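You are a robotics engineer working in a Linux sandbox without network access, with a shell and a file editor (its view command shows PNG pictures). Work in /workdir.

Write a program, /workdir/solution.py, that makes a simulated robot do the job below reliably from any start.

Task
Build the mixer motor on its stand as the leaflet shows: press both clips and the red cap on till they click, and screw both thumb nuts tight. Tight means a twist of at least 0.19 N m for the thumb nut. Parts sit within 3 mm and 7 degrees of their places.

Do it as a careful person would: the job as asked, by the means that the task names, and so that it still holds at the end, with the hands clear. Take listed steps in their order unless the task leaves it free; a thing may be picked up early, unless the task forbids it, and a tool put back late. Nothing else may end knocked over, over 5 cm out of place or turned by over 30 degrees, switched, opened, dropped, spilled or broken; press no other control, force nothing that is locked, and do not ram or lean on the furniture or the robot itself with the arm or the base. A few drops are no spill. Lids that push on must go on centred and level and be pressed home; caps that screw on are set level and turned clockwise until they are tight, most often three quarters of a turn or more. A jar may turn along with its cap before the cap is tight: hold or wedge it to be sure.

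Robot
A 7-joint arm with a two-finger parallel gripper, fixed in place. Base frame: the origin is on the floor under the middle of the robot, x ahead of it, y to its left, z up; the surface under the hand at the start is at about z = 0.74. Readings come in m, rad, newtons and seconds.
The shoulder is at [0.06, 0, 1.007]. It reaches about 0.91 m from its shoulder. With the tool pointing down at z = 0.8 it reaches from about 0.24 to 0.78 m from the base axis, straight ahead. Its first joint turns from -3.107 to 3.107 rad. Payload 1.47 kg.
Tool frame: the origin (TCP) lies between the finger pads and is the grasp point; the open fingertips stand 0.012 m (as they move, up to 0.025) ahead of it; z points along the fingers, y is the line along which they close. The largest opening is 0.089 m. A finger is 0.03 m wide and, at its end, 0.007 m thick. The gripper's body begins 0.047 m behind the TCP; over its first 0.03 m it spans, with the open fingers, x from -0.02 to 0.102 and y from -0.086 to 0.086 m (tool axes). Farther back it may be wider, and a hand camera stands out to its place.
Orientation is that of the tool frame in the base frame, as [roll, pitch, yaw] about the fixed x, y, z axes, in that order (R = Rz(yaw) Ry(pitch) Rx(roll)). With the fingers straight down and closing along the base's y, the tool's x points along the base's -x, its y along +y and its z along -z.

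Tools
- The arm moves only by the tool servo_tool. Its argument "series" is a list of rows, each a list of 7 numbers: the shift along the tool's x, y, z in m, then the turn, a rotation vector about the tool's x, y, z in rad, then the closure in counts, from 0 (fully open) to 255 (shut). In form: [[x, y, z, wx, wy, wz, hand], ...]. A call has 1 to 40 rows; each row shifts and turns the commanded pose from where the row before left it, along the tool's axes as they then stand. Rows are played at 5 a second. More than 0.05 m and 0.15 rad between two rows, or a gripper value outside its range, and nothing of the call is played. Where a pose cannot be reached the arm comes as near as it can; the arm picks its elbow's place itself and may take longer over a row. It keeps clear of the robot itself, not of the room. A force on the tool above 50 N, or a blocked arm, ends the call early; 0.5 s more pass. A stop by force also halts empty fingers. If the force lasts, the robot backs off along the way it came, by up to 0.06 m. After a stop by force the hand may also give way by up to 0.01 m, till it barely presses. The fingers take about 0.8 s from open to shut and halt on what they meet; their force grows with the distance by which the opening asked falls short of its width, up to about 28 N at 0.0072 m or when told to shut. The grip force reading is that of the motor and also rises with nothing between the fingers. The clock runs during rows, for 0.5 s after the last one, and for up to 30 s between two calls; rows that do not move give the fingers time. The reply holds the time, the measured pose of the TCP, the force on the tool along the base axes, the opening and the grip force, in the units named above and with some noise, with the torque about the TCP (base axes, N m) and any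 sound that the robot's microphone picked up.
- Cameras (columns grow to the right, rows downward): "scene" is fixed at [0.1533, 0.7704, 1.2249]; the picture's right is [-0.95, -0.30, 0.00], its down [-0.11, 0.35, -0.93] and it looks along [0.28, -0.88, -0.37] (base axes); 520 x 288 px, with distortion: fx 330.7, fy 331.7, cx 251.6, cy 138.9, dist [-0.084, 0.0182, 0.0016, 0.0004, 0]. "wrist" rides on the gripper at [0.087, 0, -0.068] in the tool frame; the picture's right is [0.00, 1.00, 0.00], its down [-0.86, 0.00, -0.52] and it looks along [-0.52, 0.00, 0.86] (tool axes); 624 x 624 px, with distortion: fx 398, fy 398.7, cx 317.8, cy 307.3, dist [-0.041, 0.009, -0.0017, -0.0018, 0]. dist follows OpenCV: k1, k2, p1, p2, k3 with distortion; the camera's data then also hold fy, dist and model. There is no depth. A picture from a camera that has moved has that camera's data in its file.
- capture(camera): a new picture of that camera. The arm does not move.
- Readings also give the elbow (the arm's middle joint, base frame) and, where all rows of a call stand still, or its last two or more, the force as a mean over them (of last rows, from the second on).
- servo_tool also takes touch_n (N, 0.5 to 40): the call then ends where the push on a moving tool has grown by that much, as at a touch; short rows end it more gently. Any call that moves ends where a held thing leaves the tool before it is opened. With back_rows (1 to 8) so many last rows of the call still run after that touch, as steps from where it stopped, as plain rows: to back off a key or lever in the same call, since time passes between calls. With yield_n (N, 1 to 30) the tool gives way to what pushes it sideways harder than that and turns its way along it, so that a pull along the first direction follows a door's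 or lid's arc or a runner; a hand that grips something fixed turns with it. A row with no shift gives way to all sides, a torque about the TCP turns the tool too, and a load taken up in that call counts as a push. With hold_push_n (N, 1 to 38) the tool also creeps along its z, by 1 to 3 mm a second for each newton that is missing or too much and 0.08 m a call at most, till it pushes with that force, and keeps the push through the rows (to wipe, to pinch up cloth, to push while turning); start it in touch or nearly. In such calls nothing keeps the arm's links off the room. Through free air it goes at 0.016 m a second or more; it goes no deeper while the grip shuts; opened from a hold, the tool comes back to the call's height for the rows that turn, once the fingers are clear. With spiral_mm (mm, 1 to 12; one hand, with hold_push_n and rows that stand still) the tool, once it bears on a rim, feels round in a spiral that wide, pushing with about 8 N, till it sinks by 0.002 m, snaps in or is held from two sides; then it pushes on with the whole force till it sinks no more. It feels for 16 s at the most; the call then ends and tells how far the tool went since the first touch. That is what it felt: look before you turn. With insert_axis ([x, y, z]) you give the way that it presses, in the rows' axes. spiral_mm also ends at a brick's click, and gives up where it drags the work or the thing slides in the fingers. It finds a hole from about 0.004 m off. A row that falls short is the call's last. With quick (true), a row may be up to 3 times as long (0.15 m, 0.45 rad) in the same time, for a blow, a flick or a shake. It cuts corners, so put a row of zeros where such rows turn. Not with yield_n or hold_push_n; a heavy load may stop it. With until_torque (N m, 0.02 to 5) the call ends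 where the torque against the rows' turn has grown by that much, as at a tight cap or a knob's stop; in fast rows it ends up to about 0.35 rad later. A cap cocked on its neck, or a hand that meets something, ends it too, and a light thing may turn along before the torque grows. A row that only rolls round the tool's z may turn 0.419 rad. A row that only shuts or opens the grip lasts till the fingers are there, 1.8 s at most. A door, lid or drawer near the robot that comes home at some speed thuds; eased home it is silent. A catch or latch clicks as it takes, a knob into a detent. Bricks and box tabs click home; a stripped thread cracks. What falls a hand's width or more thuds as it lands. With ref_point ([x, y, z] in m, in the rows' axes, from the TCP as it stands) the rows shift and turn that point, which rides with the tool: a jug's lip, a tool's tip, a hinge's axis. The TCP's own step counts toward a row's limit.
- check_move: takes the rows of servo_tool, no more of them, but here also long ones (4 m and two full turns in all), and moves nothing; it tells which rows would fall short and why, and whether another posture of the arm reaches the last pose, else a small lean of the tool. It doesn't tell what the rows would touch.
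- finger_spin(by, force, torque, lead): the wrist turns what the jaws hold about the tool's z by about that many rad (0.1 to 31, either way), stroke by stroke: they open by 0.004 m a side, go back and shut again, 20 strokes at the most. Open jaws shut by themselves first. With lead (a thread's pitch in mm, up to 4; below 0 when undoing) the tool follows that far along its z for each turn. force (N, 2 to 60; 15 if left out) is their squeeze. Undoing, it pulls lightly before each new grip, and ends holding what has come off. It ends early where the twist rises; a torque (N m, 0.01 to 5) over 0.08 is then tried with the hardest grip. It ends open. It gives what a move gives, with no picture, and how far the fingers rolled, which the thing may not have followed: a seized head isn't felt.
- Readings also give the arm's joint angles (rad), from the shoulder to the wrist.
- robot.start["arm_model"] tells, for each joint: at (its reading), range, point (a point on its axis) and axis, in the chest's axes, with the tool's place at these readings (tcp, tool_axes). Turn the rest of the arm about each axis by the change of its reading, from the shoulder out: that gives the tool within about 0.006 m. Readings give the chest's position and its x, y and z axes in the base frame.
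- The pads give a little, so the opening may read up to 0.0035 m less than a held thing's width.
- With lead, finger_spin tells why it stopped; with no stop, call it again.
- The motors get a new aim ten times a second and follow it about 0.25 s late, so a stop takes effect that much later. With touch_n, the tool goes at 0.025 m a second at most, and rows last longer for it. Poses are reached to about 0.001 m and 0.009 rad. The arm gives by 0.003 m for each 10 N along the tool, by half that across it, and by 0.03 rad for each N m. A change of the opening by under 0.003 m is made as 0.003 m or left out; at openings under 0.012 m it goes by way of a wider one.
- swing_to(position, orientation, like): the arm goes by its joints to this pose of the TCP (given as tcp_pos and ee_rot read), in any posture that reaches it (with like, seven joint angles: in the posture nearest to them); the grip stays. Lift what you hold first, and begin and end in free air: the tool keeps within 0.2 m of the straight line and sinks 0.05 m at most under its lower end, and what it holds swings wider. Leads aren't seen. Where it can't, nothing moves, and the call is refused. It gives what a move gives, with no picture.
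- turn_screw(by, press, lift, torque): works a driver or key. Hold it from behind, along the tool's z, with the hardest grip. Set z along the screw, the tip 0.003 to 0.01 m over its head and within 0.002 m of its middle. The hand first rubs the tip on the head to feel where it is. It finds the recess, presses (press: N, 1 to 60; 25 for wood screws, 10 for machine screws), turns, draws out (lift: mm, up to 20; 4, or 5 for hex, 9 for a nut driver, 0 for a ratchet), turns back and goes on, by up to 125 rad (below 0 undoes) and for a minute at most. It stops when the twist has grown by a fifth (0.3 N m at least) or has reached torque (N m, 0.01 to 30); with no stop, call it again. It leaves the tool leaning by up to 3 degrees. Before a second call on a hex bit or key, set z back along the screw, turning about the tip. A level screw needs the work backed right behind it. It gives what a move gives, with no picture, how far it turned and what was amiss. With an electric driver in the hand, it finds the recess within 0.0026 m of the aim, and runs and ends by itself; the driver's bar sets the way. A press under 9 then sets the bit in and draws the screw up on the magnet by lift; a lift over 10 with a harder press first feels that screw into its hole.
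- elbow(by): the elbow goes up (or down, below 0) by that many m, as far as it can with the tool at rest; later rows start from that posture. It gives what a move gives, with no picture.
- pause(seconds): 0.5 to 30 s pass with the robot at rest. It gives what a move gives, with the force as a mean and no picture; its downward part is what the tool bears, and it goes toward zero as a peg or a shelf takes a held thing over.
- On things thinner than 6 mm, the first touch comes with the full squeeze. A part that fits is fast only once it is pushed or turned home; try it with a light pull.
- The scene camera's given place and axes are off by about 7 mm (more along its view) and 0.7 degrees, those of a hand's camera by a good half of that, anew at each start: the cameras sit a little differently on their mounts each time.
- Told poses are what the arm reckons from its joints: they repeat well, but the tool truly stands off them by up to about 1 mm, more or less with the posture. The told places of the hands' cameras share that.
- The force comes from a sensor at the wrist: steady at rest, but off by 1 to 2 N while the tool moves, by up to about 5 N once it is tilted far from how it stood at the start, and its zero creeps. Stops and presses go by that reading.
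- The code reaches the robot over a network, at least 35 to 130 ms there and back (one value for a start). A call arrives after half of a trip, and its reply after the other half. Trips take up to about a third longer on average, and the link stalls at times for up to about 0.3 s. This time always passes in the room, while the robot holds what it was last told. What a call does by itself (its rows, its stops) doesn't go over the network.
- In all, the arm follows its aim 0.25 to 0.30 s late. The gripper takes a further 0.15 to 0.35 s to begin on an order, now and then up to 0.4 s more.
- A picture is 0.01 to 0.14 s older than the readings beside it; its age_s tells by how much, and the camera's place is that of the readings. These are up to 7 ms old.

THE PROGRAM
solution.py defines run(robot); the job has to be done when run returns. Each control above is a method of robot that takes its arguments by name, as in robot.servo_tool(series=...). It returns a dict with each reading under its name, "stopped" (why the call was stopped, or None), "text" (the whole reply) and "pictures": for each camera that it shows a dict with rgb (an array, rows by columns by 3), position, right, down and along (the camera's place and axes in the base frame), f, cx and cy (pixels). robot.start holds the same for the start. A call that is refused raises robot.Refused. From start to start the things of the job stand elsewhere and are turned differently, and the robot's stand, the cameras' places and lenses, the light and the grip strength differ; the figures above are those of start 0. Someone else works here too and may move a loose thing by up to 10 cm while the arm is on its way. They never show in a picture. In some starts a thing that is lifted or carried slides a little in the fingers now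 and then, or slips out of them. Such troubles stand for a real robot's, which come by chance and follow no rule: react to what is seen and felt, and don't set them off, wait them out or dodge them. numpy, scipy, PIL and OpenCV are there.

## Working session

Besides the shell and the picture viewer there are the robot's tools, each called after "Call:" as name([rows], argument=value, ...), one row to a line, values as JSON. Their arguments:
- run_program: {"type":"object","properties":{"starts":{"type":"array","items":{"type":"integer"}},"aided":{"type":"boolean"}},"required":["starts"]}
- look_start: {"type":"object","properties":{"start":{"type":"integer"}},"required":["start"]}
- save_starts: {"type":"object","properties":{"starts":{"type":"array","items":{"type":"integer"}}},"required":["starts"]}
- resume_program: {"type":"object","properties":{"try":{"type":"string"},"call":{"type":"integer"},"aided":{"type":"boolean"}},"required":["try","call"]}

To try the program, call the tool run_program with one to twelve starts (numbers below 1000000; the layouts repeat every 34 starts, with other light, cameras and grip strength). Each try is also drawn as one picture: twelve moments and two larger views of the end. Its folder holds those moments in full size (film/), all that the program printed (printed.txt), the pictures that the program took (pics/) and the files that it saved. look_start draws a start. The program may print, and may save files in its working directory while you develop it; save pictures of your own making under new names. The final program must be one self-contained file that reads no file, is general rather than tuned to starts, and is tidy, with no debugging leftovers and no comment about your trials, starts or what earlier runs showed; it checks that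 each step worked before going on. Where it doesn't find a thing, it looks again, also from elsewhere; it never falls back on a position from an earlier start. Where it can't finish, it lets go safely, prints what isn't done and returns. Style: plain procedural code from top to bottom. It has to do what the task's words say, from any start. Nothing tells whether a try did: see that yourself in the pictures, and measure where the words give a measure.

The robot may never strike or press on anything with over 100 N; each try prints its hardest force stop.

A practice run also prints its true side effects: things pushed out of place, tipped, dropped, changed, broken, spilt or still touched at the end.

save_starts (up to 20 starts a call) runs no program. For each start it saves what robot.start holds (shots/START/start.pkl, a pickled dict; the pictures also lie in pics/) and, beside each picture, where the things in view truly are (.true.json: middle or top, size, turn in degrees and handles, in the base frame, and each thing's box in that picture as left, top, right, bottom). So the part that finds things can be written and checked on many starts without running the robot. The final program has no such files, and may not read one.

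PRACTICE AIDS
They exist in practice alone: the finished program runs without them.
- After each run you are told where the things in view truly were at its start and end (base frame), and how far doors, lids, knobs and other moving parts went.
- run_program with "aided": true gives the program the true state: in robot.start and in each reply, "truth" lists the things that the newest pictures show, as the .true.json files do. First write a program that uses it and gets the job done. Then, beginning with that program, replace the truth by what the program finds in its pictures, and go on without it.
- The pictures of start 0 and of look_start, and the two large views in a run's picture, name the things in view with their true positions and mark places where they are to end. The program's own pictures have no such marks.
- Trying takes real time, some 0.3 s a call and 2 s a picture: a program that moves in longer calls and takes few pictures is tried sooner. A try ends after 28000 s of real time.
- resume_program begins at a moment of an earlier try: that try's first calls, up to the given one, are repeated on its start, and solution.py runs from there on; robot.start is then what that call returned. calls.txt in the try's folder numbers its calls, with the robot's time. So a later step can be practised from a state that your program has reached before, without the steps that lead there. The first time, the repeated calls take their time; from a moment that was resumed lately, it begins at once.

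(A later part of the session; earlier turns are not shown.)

```bash
cd /workdir && cat src/30_vision.py src/40_arm.py
```

```text
# ---------------------------------------------------------------- cameras and edge fitting

def make_view(picture):
    """A picture with its told camera pose and a copy prepared for finding edges."""
    axes = np.array([picture["right"], picture["down"], picture["along"]], float).T
    rgb = np.ascontiguousarray(picture["rgb"][..., :3], np.uint8)
    told = frame(np.array(picture["position"]) * 1000, Rotation.from_matrix(axes).as_matrix())
    return Record(rgb=rgb, told=told, pose=told, dist=np.array(picture.get("dist", [0] * 5), float),
                  focal=np.array([picture["f"], picture.get("fy", picture["f"])], float),
                  centre=np.array([picture["cx"], picture["cy"]], float),
                  tone=cv2.GaussianBlur(np.sqrt(rgb.astype(np.float32) + 12) * 20, (0, 0), 0.7), blockers=[], colours=None, fields={})


def project(view, points):
    C = (np.asarray(points, float) - view.pose[:3, 3]) @ view.pose[:3, :3]
    depth = np.maximum(C[..., 2], 1)
    x, y = np.clip(C[..., 0] / depth, -2, 2), np.clip(C[..., 1] / depth, -2, 2)
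    k1, k2, p1, p2, k3 = view.dist
    r = x * x + y * y
    grow = 1 + r * (k1 + r * (k2 + r * k3))
    bent = [x * grow + 2 * p1 * x * y + p2 * (r + 2 * x * x), y * grow + p1 * (r + 2 * y * y) + 2 * p2 * x * y]
    return np.stack(bent, -1) * view.focal + view.centre


def on_level(view, pixels, z):
    """Where the sight lines through pixels meet the level z."""
    K = np.array([[view.focal[0], 0, view.centre[0]], [0, view.focal[1], view.centre[1]], [0, 0, 1]])
    flat = cv2.undistortPoints(np.array(pixels, float).reshape(-1, 1, 2), K, view.dist)[:, 0]
    rays = np.c_[flat, np.ones(len(flat))] @ view.pose[:3, :3].T
    eye = view.pose[:3, 3]
    return eye + rays * ((z - eye[2]) / np.minimum(rays[:, 2], -1e-3))[:, None]


def in_picture(view, pixels, border=4):
    return np.all((pixels > border) & (pixels < np.array(view.rgb.shape[1::-1]) - 1 - border), -1)


def sample(image, pixels):
    flat = np.asarray(pixels, np.float32).reshape(-1, 2)
    padded = np.resize(flat, (-(-len(flat) // 1000) or 1, 1000, 2))
    values = cv2.remap(image, padded, None, cv2.INTER_LINEAR, borderMode=cv2.BORDER_REPLICATE)
    return values.reshape((-1,) + image.shape[2:])[:len(flat)].reshape(pixels.shape[:-1] + image.shape[2:])


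def unblocked(view, points):
    """Tells which points are in the picture and not behind the fingers or another known thing."""
    free = in_picture(view, project(view, points))
    for solids, T in view.blockers:
        back = inverse(T)
        free &= ~hidden(solids, apply(back, points), apply(back, view.pose[:3, 3]))
    return free


def seen_edges(model, T, view):
    """The model's edge points that the view shows, in the model's axes, with the edges' directions."""
    eye = apply(inverse(T), view.pose[:3, 3])
    sides = flanks(model.edged, eye, model.step)
    P, W = np.vstack([model.points, sides]), np.vstack([model.ways, np.tile(Z, (len(sides), 1))])
    keep = ~hidden(model.solids, P, eye) & (np.linalg.norm(np.cross(W, unit(eye - P)), axis=1) > 0.2)
    P, W = P[keep], W[keep]
    keep = unblocked(view, apply(T, P))
    return P[keep], W[keep]


def edge_pixels(view, T, P, W):
    pixels = project(view, apply(T, P))
    along = unit(project(view, apply(T, P + 0.2 * W)) - pixels)
    return pixels, along[:, ::-1] * [1, -1]


def nearest_edges(view, pixels, normals, reach):
    """Offset, along each normal, of the clearest edge near a pixel, and how sure that edge is."""
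    steps = np.arange(-reach - 1, reach + 1.01, 0.5)
    line = pixels[:, None] + normals[:, None] * steps[:, None]
    along = (normals[:, ::-1] * [1, -1])[:, None]
    profile = (sample(view.tone, line) + sample(view.tone, line + along) + sample(view.tone, line - along)) / 3
    slope = np.sqrt(((profile[:, 2:] - profile[:, :-2]) ** 2).mean(-1))
    left, middle, right, steps = slope[:, :-2], slope[:, 1:-1], slope[:, 2:], steps[2:-2]
    sure = middle ** 2 / (middle ** 2 + 5.0 ** 2) * ((middle >= left) & (middle > right))
    best = np.argmax(sure * middle ** 0.3 * np.exp(-0.8 * (steps / reach) ** 2), 1)
    rows = np.arange(len(best))
    a, b, c = left[rows, best], middle[rows, best], right[rows, best]
    return steps[best] + 0.25 * np.clip((a - c) / np.minimum(a - 2 * b + c, -1e-6), -1, 1), sure[rows, best]


def nudged(T, step):
    """T moved by a shift (mm) and a turn (degrees) about its own origin, both in base axes."""
    return frame(T[:3, 3] + step[:3], cv2.Rodrigues(np.radians(step[3:]))[0] @ T[:3, :3])


def edge_equations(view, T, P, W, reach):
    """How each edge pixel moves with the pose, how far it has to move, and its weight."""
    pixels, normals = edge_pixels(view, T, P, W)
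    offset, sure = nearest_edges(view, pixels, normals, reach)
    world = apply(T, P)
    by_shift = np.stack([((project(view, world + 0.1 * e) - pixels) * normals).sum(1) * 10 for e in np.eye(3)], 1)
    by_turn = np.radians(np.cross(world - T[:3, 3], by_shift))
    return np.c_[by_shift, by_turn], offset, sure


def fit(model, T, views, slack, reaches=(5, 4, 3, 2, 2), axes=None, pivot=(0, 0, 0)):
    """Moves the pose T till the model's edges lie on the pictures' edges.

    slack is the doubt in T: three shifts and three turns about the pivot, along `axes` if these are given.
    Returns the pose and the share of the edge points that found an edge.
    """
    both = np.kron(np.eye(2), np.eye(3) if axes is None else axes)
    prior = both @ np.diag(3 / np.maximum(np.array(slack, float), 1e-3) ** 2) @ both.T
    moved, match, edges = np.zeros(6), 0.0, []
    for turn, reach in enumerate(reaches):
        if turn % 2 == 0:
            edges = [(view, *seen_edges(model, T, view)) for view in views]
        found = [edge_equations(view, T @ frame(pivot), P - pivot, W, reach) for view, P, W in edges if len(P)]
        if not found:
            return T, 0.0
        J, offset, sure = (np.concatenate(column) for column in zip(*found))
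        step = np.zeros(6)
        for width in (0.6, 0.4, 0.3):
            weight = sure / (1 + ((offset - J @ step) / (width * reach)) ** 2) ** 2
            step = np.linalg.solve(J.T * weight @ J + prior, J.T * weight @ offset - prior @ moved)
        T, moved = nudged(T @ frame(pivot), step) @ inverse(frame(pivot)), moved + step
        match = np.sum(sure * np.exp(-0.5 * ((offset - J @ step) / 0.8) ** 2)) / (len(sure) + 5)
    return T, match


def edge_field(view, blur):
    """For each pixel, how clearly an edge runs there and (as a doubled angle) which way it faces."""
    if blur in view.fields:
        return view.fields[blur]
    gx, gy = (cv2.Sobel(view.tone, cv2.CV_32F, dx, 1 - dx, scale=0.125) for dx in (1, 0))
    xx, yy, xy = (gx * gx).mean(-1), (gy * gy).mean(-1), (gx * gy).mean(-1)
    field = cv2.GaussianBlur(np.dstack([xx - yy, 2 * xy]) / (xx + yy + 6.0 ** 2)[..., None], (0, 0), blur)
    return view.fields.setdefault(blur, field.view(np.complex64)[..., 0])


def sweep(model, poses, views, radius, spacing, blur=1.0):
    """Slides each pose over a level patch; gives its best place there, best first, as (score, pose)."""
    line = np.arange(-radius, radius + spacing / 2, spacing)
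    grid = np.array([(x, y, 0) for x in line for y in line if np.hypot(x, y) <= radius + 0.1])
    fields = [edge_field(view, blur) for view in views]
    found = []
    for T in poses:
        score, count = np.zeros(len(grid)), 20
        for view, field in zip(views, fields):
            P, W = seen_edges(model, T, view)
            if len(P) < 8:
                continue
            skip = len(P) // 120 + 1
            pixels, normals = edge_pixels(view, T, P[::skip], W[::skip])
            middle = apply(T, P.mean(0))
            at = np.rint(pixels + (project(view, middle + grid) - project(view, middle))[:, None]).astype(np.int32)
            values = field[at[..., 1].clip(0, field.shape[0] - 1), at[..., 0].clip(0, field.shape[1] - 1)]
            score += skip * (values @ (normals[:, 0] - 1j * normals[:, 1]).astype(np.complex64) ** 2).real
            count += len(P)
        found.append((score.max() / count, shifted(T, grid[score.argmax()])))
    return sorted(found, key=lambda pair: -pair[0])


def plan_view(view, image, low, high, z, cell):
    """The picture laid flat on the level z, and the place of each of its cells."""
    x, y = np.meshgrid(np.arange(low[0], high[0], cell), np.arange(low[1], high[1], cell))
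    places = np.dstack([x, y, z + 0 * x])
    pixels = project(view, places)
    return sample(image, pixels), places, in_picture(view, pixels)


def find_stand(view, shoulder):
    """Finds the stand by its bright disc, then by all of its edges."""
    x, y = np.meshgrid(np.arange(-42, 43, 2.0), np.arange(-42, 43, 2.0))
    r = np.hypot(x, y)
    disc, round_it = (r > 16) & (r < 30), (r > 34) & (r < 42)
    kernel = (disc / disc.sum() - round_it / round_it.sum()).astype(np.float32)
    below = view.pose[:2, 3]
    flat, places, valid = plan_view(view, view.tone.min(-1), below - 500, below + 500, 20, 2.0)
    glow = cv2.filter2D(flat, -1, kernel) * cv2.erode(valid.astype(np.uint8), np.ones((45, 45)))
    peaks = (glow == cv2.dilate(glow, np.ones((25, 25)))) & (glow > 10)
    best = (None, 0.0)
    for place in places[peaks][np.argsort(-glow[peaks])[:6]]:
        poses = [frame(place - 20 * Z, rot(Z, heading(place - shoulder) - 90 + yaw)) for yaw in range(-90, 90, 3)]
        T = sweep(STAND, poses, [view], 6, 1.5)[0][1]
        best = max(best, fit(STAND, T, [view], (5, 5, 2, 0, 0, 4), (3, 3, 2, 2)), key=lambda pair: pair[1])
    return best


# ---------------------------------------------------------------- the arm's kinematics

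def forward(job, joints):
    """The tool's pose on the bench, the Jacobian, and a point and the direction of each joint's axis."""
    arm, T = job.arm, job.from_base @ job.arm.chest
    points, axes = np.zeros((7, 3)), np.zeros((7, 3))
    for i in range(7):
        points[i], axes[i] = T[:3, :3] @ arm.points[i] + T[:3, 3], T[:3, :3] @ arm.axes[i]
        R = cv2.Rodrigues(arm.axes[i] * (joints[i] - arm.at[i]))[0]
        T = T @ frame(arm.points[i] - R @ arm.points[i], R)
    T = T @ arm.tool
    return T, np.vstack([np.cross(axes, T[:3, 3] - points).T, 250 * axes.T]), points, axes


def posture(job, T, near=None):
    """Joint angles with the elbow up that put the tool at T, or None if it is out of comfortable reach.

    With near, they are those that the arm comes to from that posture.
    """
    based = inverse(job.from_base) @ T
    out = based[:3, 3] - 245 * based[:3, 2] - job.arm.chest[:3, 3] - job.arm.points[1]
    if np.linalg.norm(out) > 735:
        return None
    upright = turn_onto(based[:3, 2], -Z) @ based[:3, :3]
    roll = (heading(out) - heading(upright[:, 0]) + 180) % 360 - 180
    joints = np.array([np.radians(heading(out)), 0.3, 0, 1.9, 0, 0.9, np.radians(roll)] if near is None else near)
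    low, high = job.arm.limits.T + [[0.12], [-0.12]]
    low[3], high[3] = 0.5, 2.9
    for _ in range(30):
        now, J, _, _ = forward(job, joints)
        error = np.r_[T[:3, 3] - now[:3, 3], 250 * cv2.Rodrigues(T[:3, :3] @ now[:3, :3].T)[0][:, 0]]
        if np.linalg.norm(error) < 0.5:
            return joints if abs(joints[6]) < (2.8 if near is None else 2.95) else None
        J[:, 2] = 0
        step = np.linalg.solve(J.T @ J + 100 * np.eye(7), J.T @ error)
        joints = joints + step * min(1, 0.5 / np.abs(step).max())
        if near is None and abs(joints[4]) > 1.75:
            joints[4:] = joints[4] - np.sign(joints[4]) * np.pi, -joints[5], joints[6] + np.pi
        joints[:6] = np.clip(joints, low, high)[:6]
        joints[6] = (joints[6] + np.pi) % (2 * np.pi) - np.pi if near is None else joints[6]
    return None


def shoulder_place(job):
    return apply(job.from_base @ job.arm.chest, job.arm.points[1])


def shoulder_way(job, point):
    """The level direction from the shoulder to a point."""
    return unit((point - shoulder_place(job)) * (1, 1, 0))


def forearm_points(job, joints):
    """Middles of the balls, FOREARM in radius, that enclose the wrist and the forearm."""
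    T, _, points, axes = forward(job, joints)
    wrist, flange = points[5], apply(T, (0, 0, -215))
    return np.array([flange, (flange + wrist) / 2, wrist + 25 * axes[5], wrist - 25 * axes[5]]
                    + [wrist - length * axes[4] for length in (50, 100, 170, 250)])


# ---------------------------------------------------------------- the map of what stands on the bench

MAP_LOW, MAP_SIZE = np.array([-700.0, -420.0]), (1400, 760)
FOREARM = 56


@functools.lru_cache(None)
def outer_points(solids, step):
    return skin_points(solids, step)


@functools.lru_cache(None)
def hand_points(opening):
    """Points on the fingers, and on the rest of the hand."""
    pads = skin_points(fingers(opening), 2.5)
    return pads.astype(np.float32), np.vstack([skin_points(linkage(opening), 5), outer_points(tuple(BODY), 6)]).astype(np.float32)


def add_to_map(heights, solids, T):
    P = apply(T, outer_points(tuple(solids), 1.0))
    at = np.rint(P[:, :2] - MAP_LOW).astype(int).clip(0, np.array(MAP_SIZE) - 1)
    np.maximum.at(heights, (at[:, 0], at[:, 1]), P[:, 2].astype(np.float32))


def fixture_map(job):
    """Heights, in cells of 1 mm, of the stand, the board, the leaflet, the wall and the next benches."""
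    heights = np.zeros(MAP_SIZE, np.float32)
    face = [box(-210, 210, -5, 300, -1, 0), box(-210, 210, 299, 300, -65, 0)]
    for solids, T in ((STAND.solids, np.eye(4)), (BOARD.solids, job.board), (face, job.leaflet)):
        add_to_map(heights, solids, T)
    heights = cv2.morphologyEx(heights, cv2.MORPH_CLOSE, np.ones((3, 3)))
    x, y = MAP_LOW[0] + np.arange(MAP_SIZE[0]), MAP_LOW[1] + np.arange(MAP_SIZE[1])
    heights[np.ix_(np.abs(x) > MAT_HIGH[0] + 70, y > MAT_LOW[1])] = 90
    heights[np.ix_(np.abs(x) > MAT_HIGH[0] + 70, y > 90)] = 280
    heights[:, y > MAT_HIGH[1]] = 2000
    return heights


def widened(heights, by):
    """The map with everything grown sideways."""
    if by > 12:
        coarse = widened(cv2.dilate(heights, np.ones((5, 5)))[2::5, 2::5], round(by / 5))
        return np.repeat(np.repeat(coarse, 5, 0), 5, 1)
    return cv2.dilate(heights, cv2.getStructuringElement(cv2.MORPH_ELLIPSE, (2 * by + 1, 2 * by + 1)))


def obstacles(job, without=(), extra=(), over=None):
    """A map of everything but the given parts, or another map with more on it.

    Called with a margin, the result gives the heights grown sideways by that.
    """
    heights = (over(0) if over else job.floor).copy()
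    loose = [p for p in job.parts if not over and p.pose is not None and not any(p is q for q in without)]
    for solids, T in [(p.kind.model.solids, p.pose) for p in loose] + list(extra):
        add_to_map(heights, solids, T)
    return functools.lru_cache(None)(functools.partial(widened, heights))


def height_over(heights, points):
    """The least height of the points over the map (along the last axis but one)."""
    i = (points[..., 0] - (MAP_LOW[0] - 0.5)).astype(np.int32).clip(0, MAP_SIZE[0] - 1)
    j = (points[..., 1] - (MAP_LOW[1] - 0.5)).astype(np.int32).clip(0, MAP_SIZE[1] - 1)
    return (points[..., 2] - heights[i, j]).min(-1)


def arm_room(job, ground, joints):
    return height_over(ground(FOREARM), forearm_points(job, joints)) - FOREARM


# ---------------------------------------------------------------- moving

def say(job, *words):  #dev
    print(f"[{getattr(job.robot, 'n', 0)} {job.time:.0f}s]", *[np.round(w, 2) if isinstance(w, (float, np.ndarray)) else w for w in words], flush=True)  #dev


def give_up(why):
    """Breaks off the present attempt."""
    raise RuntimeError(why)


def note(job, reply):
    job.reply = reply
    if "tcp_pos" in reply:
        R = Rotation.from_euler("xyz", reply["ee_rot"]).as_matrix()
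        job.tool = job.from_base @ frame(np.array(reply["tcp_pos"]) * 1000, R)
        job.opening = reply["grip_width"] * 1000
        job.time = reply["time_s"]  #dev
        job.joints = np.array(reply["joint angles"])
    return reply


def counts_for(opening):
    return int(np.clip(round(255 - opening * 2.85), 0, 255))


def rows_to(job, start, goal, stride):
    turn = rotvec(start[:3, :3].T @ goal[:3, :3])
    shift = goal[:3, 3] - start[:3, 3]
    n = int(max(np.linalg.norm(shift) / stride, np.linalg.norm(turn) / 0.14)) + 1
    return [[*((start[:3, :3] @ cv2.Rodrigues(turn * i / n)[0]).T @ shift / n / 1000).tolist(),
             *(turn / n).tolist(), job.closure] for i in range(n)]


def glide(job, *goals, stride=45.0, settle=0, **options):
    """Moves the tool through the goals on straight lines. Tells whether it got there without a stop."""
    rows = [row for start, goal in zip((job.aim,) + goals, goals) for row in rows_to(job, start, goal, stride)]
    rows += [[0.0] * 6 + [job.closure]] * settle
    for first in range(0, len(rows), 40):
        if note(job, job.robot.servo_tool(series=rows[first:first + 40], **options))["stopped"]:
            line = unit(goals[-1][:3, 3] - job.aim[:3, 3])
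            on_line = shifted(job.aim, line * (line @ (job.tool[:3, 3] - job.aim[:3, 3])))
            near = np.linalg.norm(on_line[:3, 3] - job.tool[:3, 3]) < 2 and angle_of(inverse(on_line) @ job.tool) < 1
            job.aim = on_line if near else job.tool
            return False
    job.aim = goals[-1]
    return True


def set_fingers(job, opening):
    job.closure = counts_for(opening)
    note(job, job.robot.servo_tool(series=[[0.0] * 6 + [job.closure]]))


def swing(job, T, joints):
    based = inverse(job.from_base) @ T
    try:
        reply = job.robot.swing_to(position=(based[:3, 3] / 1000).tolist(), like=joints.tolist(),
                                   orientation=Rotation.from_matrix(based[:3, :3]).as_euler("xyz").tolist())
    except job.robot.Refused:
        way = np.linspace(job.joints, joints, 3 + int(np.abs(joints - job.joints).max() * 5))[1:-1]
        return move_to(job, *[forward(job, q)[0] for q in way], T)
    job.aim = job.tool if note(job, reply)["stopped"] else T
    if reply["stopped"]:
        give_up(f"a swing was stopped: {reply['stopped']}")


def load_points(job):
    """Points on the hand and on what it holds, in the tool's axes."""
    points = [p[::3] for opening in (job.opening, (255 - job.closure) / 2.85) for p in hand_points(round(opening))]
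    if job.held:
        points.append(apply(job.in_hand, outer_points(tuple(job.held.kind.model.solids), 4)))
    return np.vstack(points)


def line_room(heights, points, start, end):
    """The least height of the points over the map as the tool shifts from one pose to another."""
    return height_over(heights, apply(start, points) + np.linspace(0, end[:3, 3] - start[:3, 3], 14)[:, None]).min()


def raised(job, T, joints, z, ground, points):
    """T lifted to the height z, and drawn toward the shoulder as far as it takes to stay in reach."""
    inward = -shoulder_way(job, T[:3, 3])
    for pull in (0, 10, 20, 35, 55, 80, 120, -20, -50):
        high = shifted(T, max(z - T[2, 3], 0) * Z + pull * inward)
        there = posture(job, high, joints)
        if there is not None and (not pull or line_room(ground(3), points, T, high) > 2):
            return high, there
    return None, None


def move_to(job, *goals, **options):
    """Glides through free air."""
    if not glide(job, *goals, **options):
        give_up(job.reply["stopped"])


def travel(job, goal):
    """Brings the tool to a pose in free air: up, across by the joints, and down."""
    ground, points = obstacles(job, [job.held]), load_points(job)
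    tallest = max([p.kind.top for p in job.parts if not p.fitted and p is not job.held] + [40])
    if angle_of(inverse(job.aim) @ goal) < 3 and np.linalg.norm(goal[:3, 3] - job.aim[:3, 3]) < 170:
        start, high = (shifted(T, (max(job.aim[2, 3], goal[2, 3]) - T[2, 3]) * Z) for T in (job.aim, goal))
        if line_room(ground(10), points, job.aim, goal) > 10:
            return move_to(job, goal)
        if line_room(ground(6), points, start, high) > 6 and all(posture(job, T, job.joints) is not None for T in (start, high)):
            return move_to(job, start, high, goal)
    last = posture(job, goal)
    if last is None:
        give_up("a pose is out of reach")
    over = [tallest + 15 - (points @ T[2, :3]).min() for T in (job.aim, goal)]
    for z, least in itertools.chain(itertools.product(range(0, 500, 20), [over]), itertools.product(range(0, 500, 20), [(0, 0)])):
        high, joints = raised(job, goal, last, max(z, least[1]), ground, points)
        start, first = raised(job, job.aim, job.joints, max(z, least[0]), ground, points)
        if start is None and job.aim[2, 3] > z:
            start, first = job.aim, job.joints
        if high is None or start is None:
            continue
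        way = np.linspace(first, joints, 6 + int(np.abs(joints - first).max() * 14))
        if all(height_over(ground(10), apply(forward(job, q)[0], points)) > 12 and arm_room(job, ground, q) > 5 for q in way):
            break
    else:
        give_up("no free way for the arm")
    if np.linalg.norm(start[:3, 3] - job.aim[:3, 3]) > 0.1:
        move_to(job, start)
    swing(job, high, joints)
    if np.linalg.norm(goal[:3, 3] - high[:3, 3]) > 0.1:
        move_to(job, goal)
```

```bash
cd /workdir && cat src/45_find.py src/50_look.py
```

```text
# ---------------------------------------------------------------- finding the parts in pictures

# Hues as the logarithms of red and of blue over green, counted from the hue of the mat.
HUES = {"ground": [(-0.02, -0.02), (0.01, 0.01), (0.1, -0.08), (0.2, -0.12), (0.29, -0.15), (0.33, -0.24)],
        "light": [(0.12, 0.09), (0.13, 0.02), (0.1, 0.18), (0.2, 0.08)],
        "brown": [(0.32, 0.02), (0.42, -0.04), (0.52, -0.13)],
        "copper": [(0.55, -0.3), (0.7, -0.55), (0.8, -0.8)],
        "brass": [(0.14, -0.3), (0.15, -0.55), (0.35, -0.6), (0.5, -1.0)],
        "red": [(0.75, 0.02), (1.0, -0.05)],
        "blue": [(-0.02, 0.33), (-0.2, 0.3), (-0.25, 0.55)],
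        "dark": []}
COLOURS = list(HUES)
SURE, LIKELY = 0.54, 0.42


def mat_colour(views):
    x, y = np.meshgrid(np.arange(-100, 420, 10), np.arange(-190, 80, 10))
    P = np.c_[x.ravel(), y.ravel(), 0 * x.ravel()]
    return np.median(np.vstack([sample(v.rgb, project(v, P)[unblocked(v, P)]) for v in views]), 0)


def colour_map(job, view):
    """The number of each pixel's colour."""
    if view.colours is None:
        level = np.log((cv2.GaussianBlur(view.rgb.astype(np.float32), (0, 0), 0.9) + 10) / (job.mat + 10).astype(np.float32))
        red, blue = level[..., 0] - level[..., 1], level[..., 2] - level[..., 1]
        line = np.arange(-128, 128) / 100
        table = np.argmin([np.min([np.hypot(line[:, None] - u, line - v) for u, v in hues], 0)
                           for hues in HUES.values() if hues], 0).astype(np.uint8)
        view.colours = table[tuple((hue * 100 + 128.5).clip(0, 255).astype(np.uint8) for hue in (red, blue))]
        grey = view.colours == COLOURS.index("light")
        black = (view.colours == COLOURS.index("ground")) & (level[..., 1] < -0.9) & (red < 0.2)
        view.colours[black | grey & (level[..., 1] < -0.15)] = COLOURS.index("dark")
    return view.colours


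def coloured(numbers, names):
    return np.isin(np.arange(len(COLOURS)), [COLOURS.index(name) for name in names])[numbers]


def hull_of(solid):
    """Points whose hull encloses a solid."""
    kind, (a, b, c, d, z0, z1) = solid
    if kind == "box":
        along = [np.linspace(low, high, int((high - low) / 40) + 2) for low, high in ((a, b), (c, d), (z0, z1))]
        return np.array(list(itertools.product(*along)))
    return np.array([(a + c * np.cos(t), b + c * np.sin(t), z) for t in np.arange(16) * np.pi / 8 for z in (z0, z1)])


def known_things(job, view, without):
    """All that is known to stand in the view, apart from the flat ground, as solids with their poses."""
    stand = [LABEL] + ([] if any(q is STAND for q in without) else STAND.solids[1:])
    return (view.hand + [(stand, np.eye(4)), (BOARD.solids[1:], job.board), (LEAFLET, job.leaflet)]
            + [(p.kind.model.solids, view.tool @ job.in_hand if p is job.held else p.pose)
               for p in job.parts if p.pose is not None and not any(p is q for q in without)])


def aimed(job, view, centre, radius, without=()):
    """A copy of the view whose blockers are the known solids near its line of sight to a ball."""
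    eye, near = view.pose[:3, 3], []
    share = np.linspace(0.1, 1.6, 61)
    along, room = eye + share[:, None] * (centre - eye), radius * share + 0.013 * np.linalg.norm(centre - eye)
    for solids, T in known_things(job, view, without):
        near.append(([s for s in solids if np.any(distance_to([s], apply(inverse(T), along)) < room)], T))
    colour_map(job, view)
    return Record(**{**vars(view), "blockers": [pair for pair in near if pair[0]]})


def best_views(job, views, centre, radius, without=(), most=3):
    """The nearest views that show a ball well."""
    ball = centre + 0.6 * radius * np.vstack([np.eye(3), -np.eye(3)[:2], np.zeros((2, 3))])
    shown = [aimed(job, v, centre, 1.3 * radius + 8, without) for v in views if in_picture(v, project(v, centre), 12)]
    worth = [unblocked(v, ball).mean() ** 2 / np.linalg.norm(v.pose[:3, 3] - centre) * (unblocked(v, ball).mean() > 0.4) for v in shown]
    return [shown[i] for i in np.argsort(worth)[::-1][:most] if worth[i] > 0]


def overlap(kind, T, views):
    """How well the part's outline covers the pixels of its colours there: from 0 to 1."""
    centre, back, both, either, telling = middle_of(kind, T), inverse(T), 0, 20, 0
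    u, v = np.meshgrid(*[np.linspace(-1, 1, 35)] * 2)
    disc = np.dstack([u, v])[np.hypot(u, v) <= 1] * (kind.radius + 3)
    for view in views:
        eye = view.pose[:3, 3]
        P = centre + disc @ turn_onto(Z, centre - eye)[:, :2].T
        P = P[unblocked(view, P)]
        inside = hidden(kind.model.solids, apply(back, P + unit(P - eye) * kind.radius), apply(back, eye))
        ground = eye + (P - eye) * (eye[2] / np.maximum(eye[2] - P[:, 2:], 1))
        plain = np.all((ground[:, :2] > MAT_LOW + 3) & (ground[:, :2] < MAT_HIGH - 3), 1) & unblocked(view, ground)
        at = np.rint(project(view, P)).astype(int)
        numbers = view.colours[at[:, 1], at[:, 0]]
        painted = coloured(numbers, kind.colours)
        counted = plain | inside & (kind.colours[0] not in ("dark", "light", "blue"))
        both += np.sum(painted & inside & counted)
        either += np.sum((painted | inside) & counted) + 0.2 * np.sum(inside & ~counted)
        telling += np.sum(coloured(numbers, kind.colours[:1]) & inside)
    return both / either * min(telling / (0.06 * either), 1)


def likely_spots(job, kind, views, without=()):
    """Places where the views agree on a patch of the part's telling colour, the clearest first."""
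    names, radius, heights = kind.spot
    cell = 2.0 if radius < 15 else 4.0
    x, y = np.meshgrid(*(np.arange(low - 20, high + 20, cell) for low, high in zip(MAT_LOW, MAT_HIGH)))
    level = job.floor[(x - MAP_LOW[0]).astype(int), (y - MAP_LOW[1]).astype(int)]
    line = np.arange(-round(1.7 * radius / cell), round(1.7 * radius / cell) + 1) * cell
    r = np.hypot(line[:, None], line)
    inner, outer = ((part / part.sum()).astype(np.float32) for part in (r <= radius, (r > 1.25 * radius) & (r <= line[-1])))
    paints = []
    for view in views:
        paint = np.dstack([coloured(colour_map(job, view), names.split()), np.ones(view.rgb.shape[:2])]).astype(np.float32)
        for solids, T in known_things(job, view, without):
            for solid in solids if solids is not LEAFLET or kind.top < 100 else ():
                corners = np.maximum(apply(T, hull_of(solid)), (-np.inf, -np.inf, 0))
                corners = corners[(corners - view.pose[:3, 3]) @ view.pose[:3, 2] > 10]
                if len(corners):
                    cv2.fillConvexPoly(paint, cv2.convexHull(np.rint(project(view, corners)).astype(np.int32)), (0, 0))
        paints.append(paint)
    found = []
    for height in heights:
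        places = np.dstack([x, y, np.where(level < 10, level, 0) + height]).astype(np.float32)
        total = np.zeros(x.shape + (2,), np.float32)
        for view, paint in zip(views, paints):
            pixels = project(view, places)
            total += sample(paint, pixels) * in_picture(view, pixels)[..., None]
        within, round_it = cv2.filter2D(total, -1, inner), cv2.filter2D(total, -1, outer)
        glow = within[..., 0] / (within[..., 1] + 0.5) - round_it[..., 0] / (round_it[..., 1] + 0.2)
        glow[(level > places[..., 2]) | (np.abs(x) > MAT_HIGH[0] + 5) | (y < MAT_LOW[1] - 5)] = 0
        peaks = (glow == cv2.dilate(glow, (r <= radius + 4).astype(np.uint8))) & (glow > 0.06)
        found += zip(glow[peaks], places[peaks].astype(float))
    spots = []
    for _, place in sorted(found, key=lambda pair: -pair[0]):
        if all(np.linalg.norm((place - other)[:2]) > radius for other in spots):
            spots.append(place)
    return spots


def laid(job, kind, R, place):
    """The part turned by R, with its anchor over a place, lowered onto the fixtures."""
    T = frame(place - R @ kind.anchor, R)
    return shifted(T, -height_over(job.floor, apply(T, kind.skin)) * Z)


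def lying_turns(kind, tilts):
    """The different ways in which a part may be turned, as it lies flat or is tilted from that."""
    step = np.clip(170 / kind.radius, 4, 15)
    kept, marks = kind.turns.setdefault(tilts, []), np.zeros((0, 3, 3))
    if kept:
        return kept
    for tilt, up in itertools.product(tilts, kind.rests[:1 if any(tilts) and kind.radius > 25 else None]):
        for side, yaw in itertools.product(range(0, 360, 15) if tilt else (0,), np.arange(0, 360, 15 if tilt else step)):
            R = rot(rot(Z, side) @ X, tilt) @ rot(Z, yaw) @ turn_onto(up, Z)
            alike = marks[:, :, 2] @ R[:, 2] if kind.round else (np.einsum("nij,ij->n", marks, R) - 1) / 2
            if not np.any(alike > np.cos(np.radians((1.2 * step + 3 if kind.round else 24) if tilt else 0.9 * step))):
                kept.append(R)
                marks = np.concatenate([marks, [R @ S[:3, :3] for S in kind.same]])
    return kept


def settled(job, kind, T, views):
    """Fits a part near the pose T, lying flat if it nearly does. Gives a score from 0 to 1, and the pose."""
    T, match = fit(kind.model, T, views, (3, 3, 2, 12, 12, 12), (4, 3, 3, 2, 2, 2), pivot=kind.middle)
    results = [(np.sqrt(match * overlap(kind, T, views)) - 0.03, T)]
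    for up, S in itertools.product(kind.rests, kind.same):
        up = S[:3, :3] @ up
        if kind.round:
            up = rot(Z, heading(T[2, :3])) @ np.array([np.hypot(up[0], up[1]), 0, up[2]])
        if between(T[:3, :3] @ up, Z) < 12:
            flat = laid(job, kind, turn_onto(T[:3, :3] @ up, Z) @ T[:3, :3], apply(T, kind.anchor))
            flat, match = fit(kind.model, flat, views, (2, 2, 0.5, 0, 0, 8), (3, 2, 2), pivot=kind.middle)
            results.append((np.sqrt(match * overlap(kind, flat, views)), flat))
            break
    return max(results, key=lambda pair: pair[0])


def pose_near(job, kind, place, views, turns, radius):
    """The best of the given turns for a part near a place, as (score, pose)."""
    poses = [laid(job, kind, R, place) for R in turns]
    poses = [T for T in poses if apply(T, kind.skin)[:, 2].min() < 23]
    tried = sweep(kind.model, poses, views, radius, 1.0 if radius < 10 else 1.5, 1.2)[:12]
    tried = sorted(tried, key=lambda pair: -pair[0] - overlap(kind, pair[1], views))
    best = []
    for _, T in tried:
        if len(best) < 3 and all(difference(kind, T, other)[1] > 20 for other in best):
            best.append(T)
    return max([settled(job, kind, T, views) for T in best] + [(0.0, None)], key=lambda pair: pair[0])


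def find_fixture(model, near, views, spread):
    """Finds the board or the leaflet round its usual place by its outline."""
    shown = sorted(views, key=lambda view: -len(seen_edges(model, near, view)[0]))[:4]
    poses = [frame(near[:3, 3] + (x, y, 0), rot(Z, yaw) @ near[:3, :3]) for yaw in np.arange(-7.5, 8, 1.5)
             for x in range(-spread, spread + 1, 25) for y in (-25, 0, 25)]
    fits = [fit(model, T, shown, (5, 5, 0.5, 0, 0, 2)) for _, T in sweep(model, poses, shown, 18, 2, 1.5)[:4]]
    return max(fits, key=lambda pair: pair[1])[0]


def best_pose(job, part, place, views, radius):
    """The part's pose near a place: lying flat, or else leaning on something. Gives (score, pose)."""
    kind = part.kind
    shown = best_views(job, views, place, kind.radius, [part])
    if not shown:
        return 0.0, None
    best = pose_near(job, kind, place, shown, lying_turns(kind, (0,)), radius)
    i, j = (place[:2] - MAP_LOW).astype(int)
    reach = int(kind.radius + 4)
    uneven = np.ptp(job.floor[i - reach:i + reach, j - reach:j + reach]) > 2
    if (best[0] > 0.25 or kind is ARMATURE) and best[0] < (0.8 if uneven else SURE):
        best = max(best, pose_near(job, kind, place, shown, lying_turns(kind, (22, 43)), radius), key=lambda pair: pair[0])
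    return best


def stands_free(job, part, T):
    """Tells whether a part at T would keep out of all other known things."""
    others = [(p.kind, p.pose) for p in job.parts if p.pose is not None and p is not part and p is not job.held]
    mine = apply(T, part.kind.skin[::3])
    return all(np.linalg.norm(middle_of(part.kind, T) - middle_of(kind, other)) > 0.4 * min(kind.radius, part.kind.radius)
               and np.mean(distance_to(kind.model.solids, apply(inverse(other), mine)) < 0) < 0.08 for kind, other in others)


def find_parts(job, views, least):
    """Looks in the views for all parts whose place is not known. Gives the places that fell short of the least score."""
    doubtful = []
    for kind in KINDS:
        missing = [part for part in job.parts if part.kind is kind and part.pose is None]
        found = []
        for place in likely_spots(job, kind, views)[:len(missing) + 4] if missing else ():
            found.append(best_pose(job, missing[0], place, views, 0.3 * kind.spot[1] + 5))
            if sum(score > SURE for score, _ in found) >= len(missing):
                break
        if missing: say(job, "find", kind.name, np.array([score for score, _ in found]), [middle_of(kind, T).round().tolist() for s, T in found if s > 0.4])  #dev
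        for score, T in sorted(found, key=lambda pair: -pair[0])[:len(missing) + 1]:
            if missing and score > 0.25 and stands_free(job, missing[0], T):
                if score > least:
                    missing.pop(0).pose = T
                else:
                    doubtful.append(middle_of(kind, T))
    return doubtful


def forget_moved(job, views):
    """Forgets the place of each loose part that the views should show there, but don't."""
    for part in job.parts:
        if part.pose is not None and not part.fitted and part is not job.held:
            shown = best_views(job, views, middle_of(part.kind, part.pose), part.kind.radius, [part])
            if shown and settled(job, part.kind, sweep(part.kind.model, [part.pose], shown, 2, 1)[0][1], shown)[0] < LIKELY:
                say(job, "forget", part.kind.name)  #dev
                part.pose = None


# ---------------------------------------------------------------- looking at the bench

def place_view(job, view):
    """Sets the camera's pose on the bench, and where the hand hides the view."""
    view.pose = job.from_base @ view.told @ job.mount_error
    view.tool = job.from_base @ view.told @ inverse(job.mount)
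    view.blockers = view.hand = [(fingers(view.opening - 0.6) + linkage(view.opening) + BODY[:1], view.tool)]
    return view


def look(job):
    view = make_view(job.robot.capture(camera="wrist")["pictures"]["wrist"])
    view.opening = job.opening
    job.mounts.append(inverse(job.tool) @ job.from_base @ view.told)
    if not job.calibrated:
        job.mount = frame(np.mean(job.mounts, 0)[:3, 3], Rotation.from_matrix(np.array(job.mounts)[:, :3, :3]).mean().as_matrix())
    place_view(job, view)
    job.robot.keep(view)  #dev
    return view


def view_pose(job, target, distance, facing, lean):
    """The tool's pose that has the target in the middle of the picture.

    The camera stands off the tool toward the heading `facing`; lean swings the fingers that way.
    """
    R = rot(Z, facing + 180) @ rot(Y, lean) @ DOWN
    return frame(target - R @ (job.mount[:3, 3] + distance * job.mount[:3, 2]), R)


def look_from(job, poses):
    """Takes a picture from the first of these poses that is free and in reach. Gives it in a list, or none."""
    ground, points = obstacles(job, [job.held]), load_points(job)
    for T in poses:
        joints = posture(job, T)
        if joints is not None and arm_room(job, ground, joints) > 10 and height_over(ground(10), apply(T, points)) > 20:
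            travel(job, T)
            return [look(job)]
    return []


def look_at(job, target, distance, turns=(0,), leans=(31,)):
    outward = heading(shoulder_way(job, target))
    return look_from(job, (view_pose(job, target, distance + farther, outward + turn, lean)
                           for farther, lean, turn in itertools.product((0, 40, 90), leans, turns)))


def rebase(job, T, views):
    """Makes the pose T the origin of the bench axes."""
    back = inverse(T)
    job.from_base, job.aim, job.tool = back @ job.from_base, back @ job.aim, back @ job.tool
    for view in views:
        place_view(job, view)


def locate_stand(job):
    """Looks down on the bench from high up, ever farther to the sides, till the stand is found."""
    shoulder = shoulder_place(job) * (1, 1, 0)
    ahead = heading(job.tool[:3, 3] - shoulder)
    glide(job, shifted(job.aim, max(390 - job.aim[2, 3], 0) * Z))
    for height, aside in itertools.product((500, 440), (0, -40, 40, -80, 80)):
        T = view_pose(job, shoulder + 500 * rot(Z, ahead + aside) @ X, height, ahead + aside, 31)
        swing(job, T, posture(job, T))
        view = look(job)
        stand, match = find_stand(view, shoulder)
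        if match > 0.45:
            rebase(job, stand, [view])
            return view
    give_up("the stand was not found")


def pad_edges(job, views):
    """Where the tip and the far edge of each open pad show: their middles on the hand, pixels and normals."""
    y, z = views[0].opening / 2 + 0.4, tip_ahead(views[0].opening)
    camera = Record(**{**vars(views[0]), "pose": job.mount @ job.mount_error})
    tone, steps, found = np.mean([view.tone for view in views], (0, 3)), np.arange(-14, 14, 0.25), []
    for k, (a, b) in itertools.product(SIDES, [((10, y, z - 1.8), (-10, y, z - 1.8)), ((-14.9, y, z - 6), (-14.9, y, z - 30))]):
        P = np.linspace(a, b, 13) * (1, k, 1)
        pixels, normals = edge_pixels(camera, np.eye(4), P, k * unit(P[0] - P[1]))
        profile = sample(tone, pixels[:, None] + normals[:, None] * steps[:, None]).mean(0)
        found.append((P[6], pixels[6] + normals[6] * steps[2 + np.argmax(profile[4:] - profile[:-4])], normals[6]))
    return camera, *map(np.array, zip(*found))


def calibrate(job, views, with_pads):
    """Finds how the wrist camera truly sits, together with the stand's place, from views of the stand."""
    seen, marks = [], STAND.points[::12]
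    for view in views:
        if in_picture(view, project(view, (0, 0, 20)), 60):
            T = sweep(STAND, [frame(R=rot(Z, yaw)) for yaw in (-2, 0, 2)], [view], 4 if with_pads else 12, 1.0)[0][1]
            T, match = fit(STAND, T, [view], (5, 5, 4, 1, 1, 2), (4, 3, 2, 2))
            if match > 0.4:
                seen.append((view, project(view, apply(T, marks))))
    if len(seen) < 3:
        give_up("too few good views of the stand")
    camera, pads, pixels, normals = pad_edges(job, views)

    def misses(x):
        error, stand = nudged(np.eye(4), x[:6]), nudged(np.eye(4), np.r_[x[6:9], 0, 0, x[9]])
        camera.pose = job.mount @ error
        out = [x[:6] / (4, 4, 4, 0.5, 0.5, 0.5), [x[10]]]
        out += [((project(camera, pads) - pixels) * normals).sum(1) * with_pads] * 40
        for view, wanted in seen:
            view.pose = job.from_base @ view.told @ error
            out.append((project(view, apply(stand, marks * (1 + x[10] / 100))) - wanted).ravel())
        return np.concatenate(out)

    x = least_squares(misses, np.zeros(11), loss="soft_l1", f_scale=0.4).x
    job.mount_error, job.calibrated = nudged(np.eye(4), x[:6]), True
    rebase(job, nudged(np.eye(4), np.r_[x[6:9], 0, 0, x[9]]), views)


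def stand_views(job):
    return [view for turns, lean in (((0,), 0), ((115, 95), 5), ((-115, -95), 5))
            for view in look_at(job, 50 * Z, 250, turns, (lean, 15))]


def bench_views(job):
    """Pictures from above that cover the mat."""
    spots = [(-290, -130), (-300, 100), (-60, 0), (280, 90), (280, -130), (0, -150)]
    return [view for x, y in spots for view in look_at(job, np.array([x, y, 0.0]), 300, (0,), (22, 10, 35, 0, 45))]


def begin(robot):
    model = robot.start["arm_model"]
    chest = frame(np.array(robot.start["chest position"]) * 1000)
    arm = Record(chest=chest, at=np.array(model["at"]), limits=np.array(model["range"]),
                 points=np.array(model["point"]) * 1000, axes=unit(np.array(model["axis"])),
                 tool=frame(np.array(model["tcp"]) * 1000,
                            Rotation.from_matrix(np.array(model["tool_axes"]).T).as_matrix()))
    job = Record(robot=robot, arm=arm, from_base=frame(-MAT_HEIGHT * Z), closure=0, held=None, parts=[], lost_at=[],
                 board=BOARD_NEAR, leaflet=LEAFLET_NEAR, mount_error=np.eye(4), calibrated=False)
    note(job, robot.start)
    job.aim = job.tool
    job.mount = inverse(job.tool) @ job.from_base @ make_view(robot.start["pictures"]["wrist"]).told
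    job.mounts = [job.mount]
    job.floor = fixture_map(job)
    return job




def views_round(job, place, distance):
    """Two pictures of a place from different sides."""
    return [view for turns in ((25, 0, 60), (-70, -40, 100)) for view in look_at(job, place, distance, turns, (15, 25, 0, 40))]


def all_found(job):
    return all(part.pose is not None for part in job.parts)


def find_all(job, views, least):
    """Finds the parts that the views show clearly, then takes a closer look at what is in doubt."""
    doubtful = find_parts(job, views, SURE)
    if doubtful:
        for place in doubtful[:6]:
            views += views_round(job, place, 190)
        find_parts(job, views, least)


def find_fixtures(job, views):
    job.board = find_fixture(BOARD, job.board, views, 25)
    job.leaflet = find_fixture(LEAFLET_FOOT, job.leaflet, views, 75)
    job.floor = fixture_map(job)


def search(job, kind):
    """Looks for lost parts: where one was lost, then all over the bench, then closer and from other sides."""
    set_fingers(job, 90)
    near = [view for place in job.lost_at for view in views_round(job, place, 260)]
    job.lost_at = []
    if near:
        forget_moved(job, near)
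        find_all(job, near, SURE)
    if all_found(job) or not near and not missing(job, kind):
        return
    views = bench_views(job)
    find_fixtures(job, views)
    forget_moved(job, views)
    find_all(job, views, SURE - 0.06)
    for turns, spots in (((70, 40, 0), itertools.product((-340, -170, 0, 170, 340), (-130, 30))),
                         ((-70, -40, 0), [(-320, 200), (-230, 220), (-250, -50), (-80, 30), (80, 30), (250, -50), (270, 220), (350, 200)])):
        if missing(job, kind):
            views += [view for x, y in spots for view in look_at(job, np.array([x, y, 0.0]), 230, turns, (15, 30, 0, 45))]
            find_all(job, views, LIKELY)


def missing(job, kind):
    """Tells whether no loose part of a kind has a known place."""
    return not any(p.kind is kind and not p.fitted and p.pose is not None for p in job.parts)


def survey(job):
    """Finds the stand, the board, the leaflet and the parts."""
    views = [locate_stand(job)] + stand_views(job)
    bench = bench_views(job)
    views += bench
    for with_pads in (False, True):
        calibrate(job, views, with_pads)
    job.mat = mat_colour(bench)
    find_fixtures(job, views)
    job.parts = [Record(kind=kind, pose=None, fitted=False, doubts=0) for kind in KINDS for _ in range(kind.count)]
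    find_all(job, views, SURE - 0.06)
```

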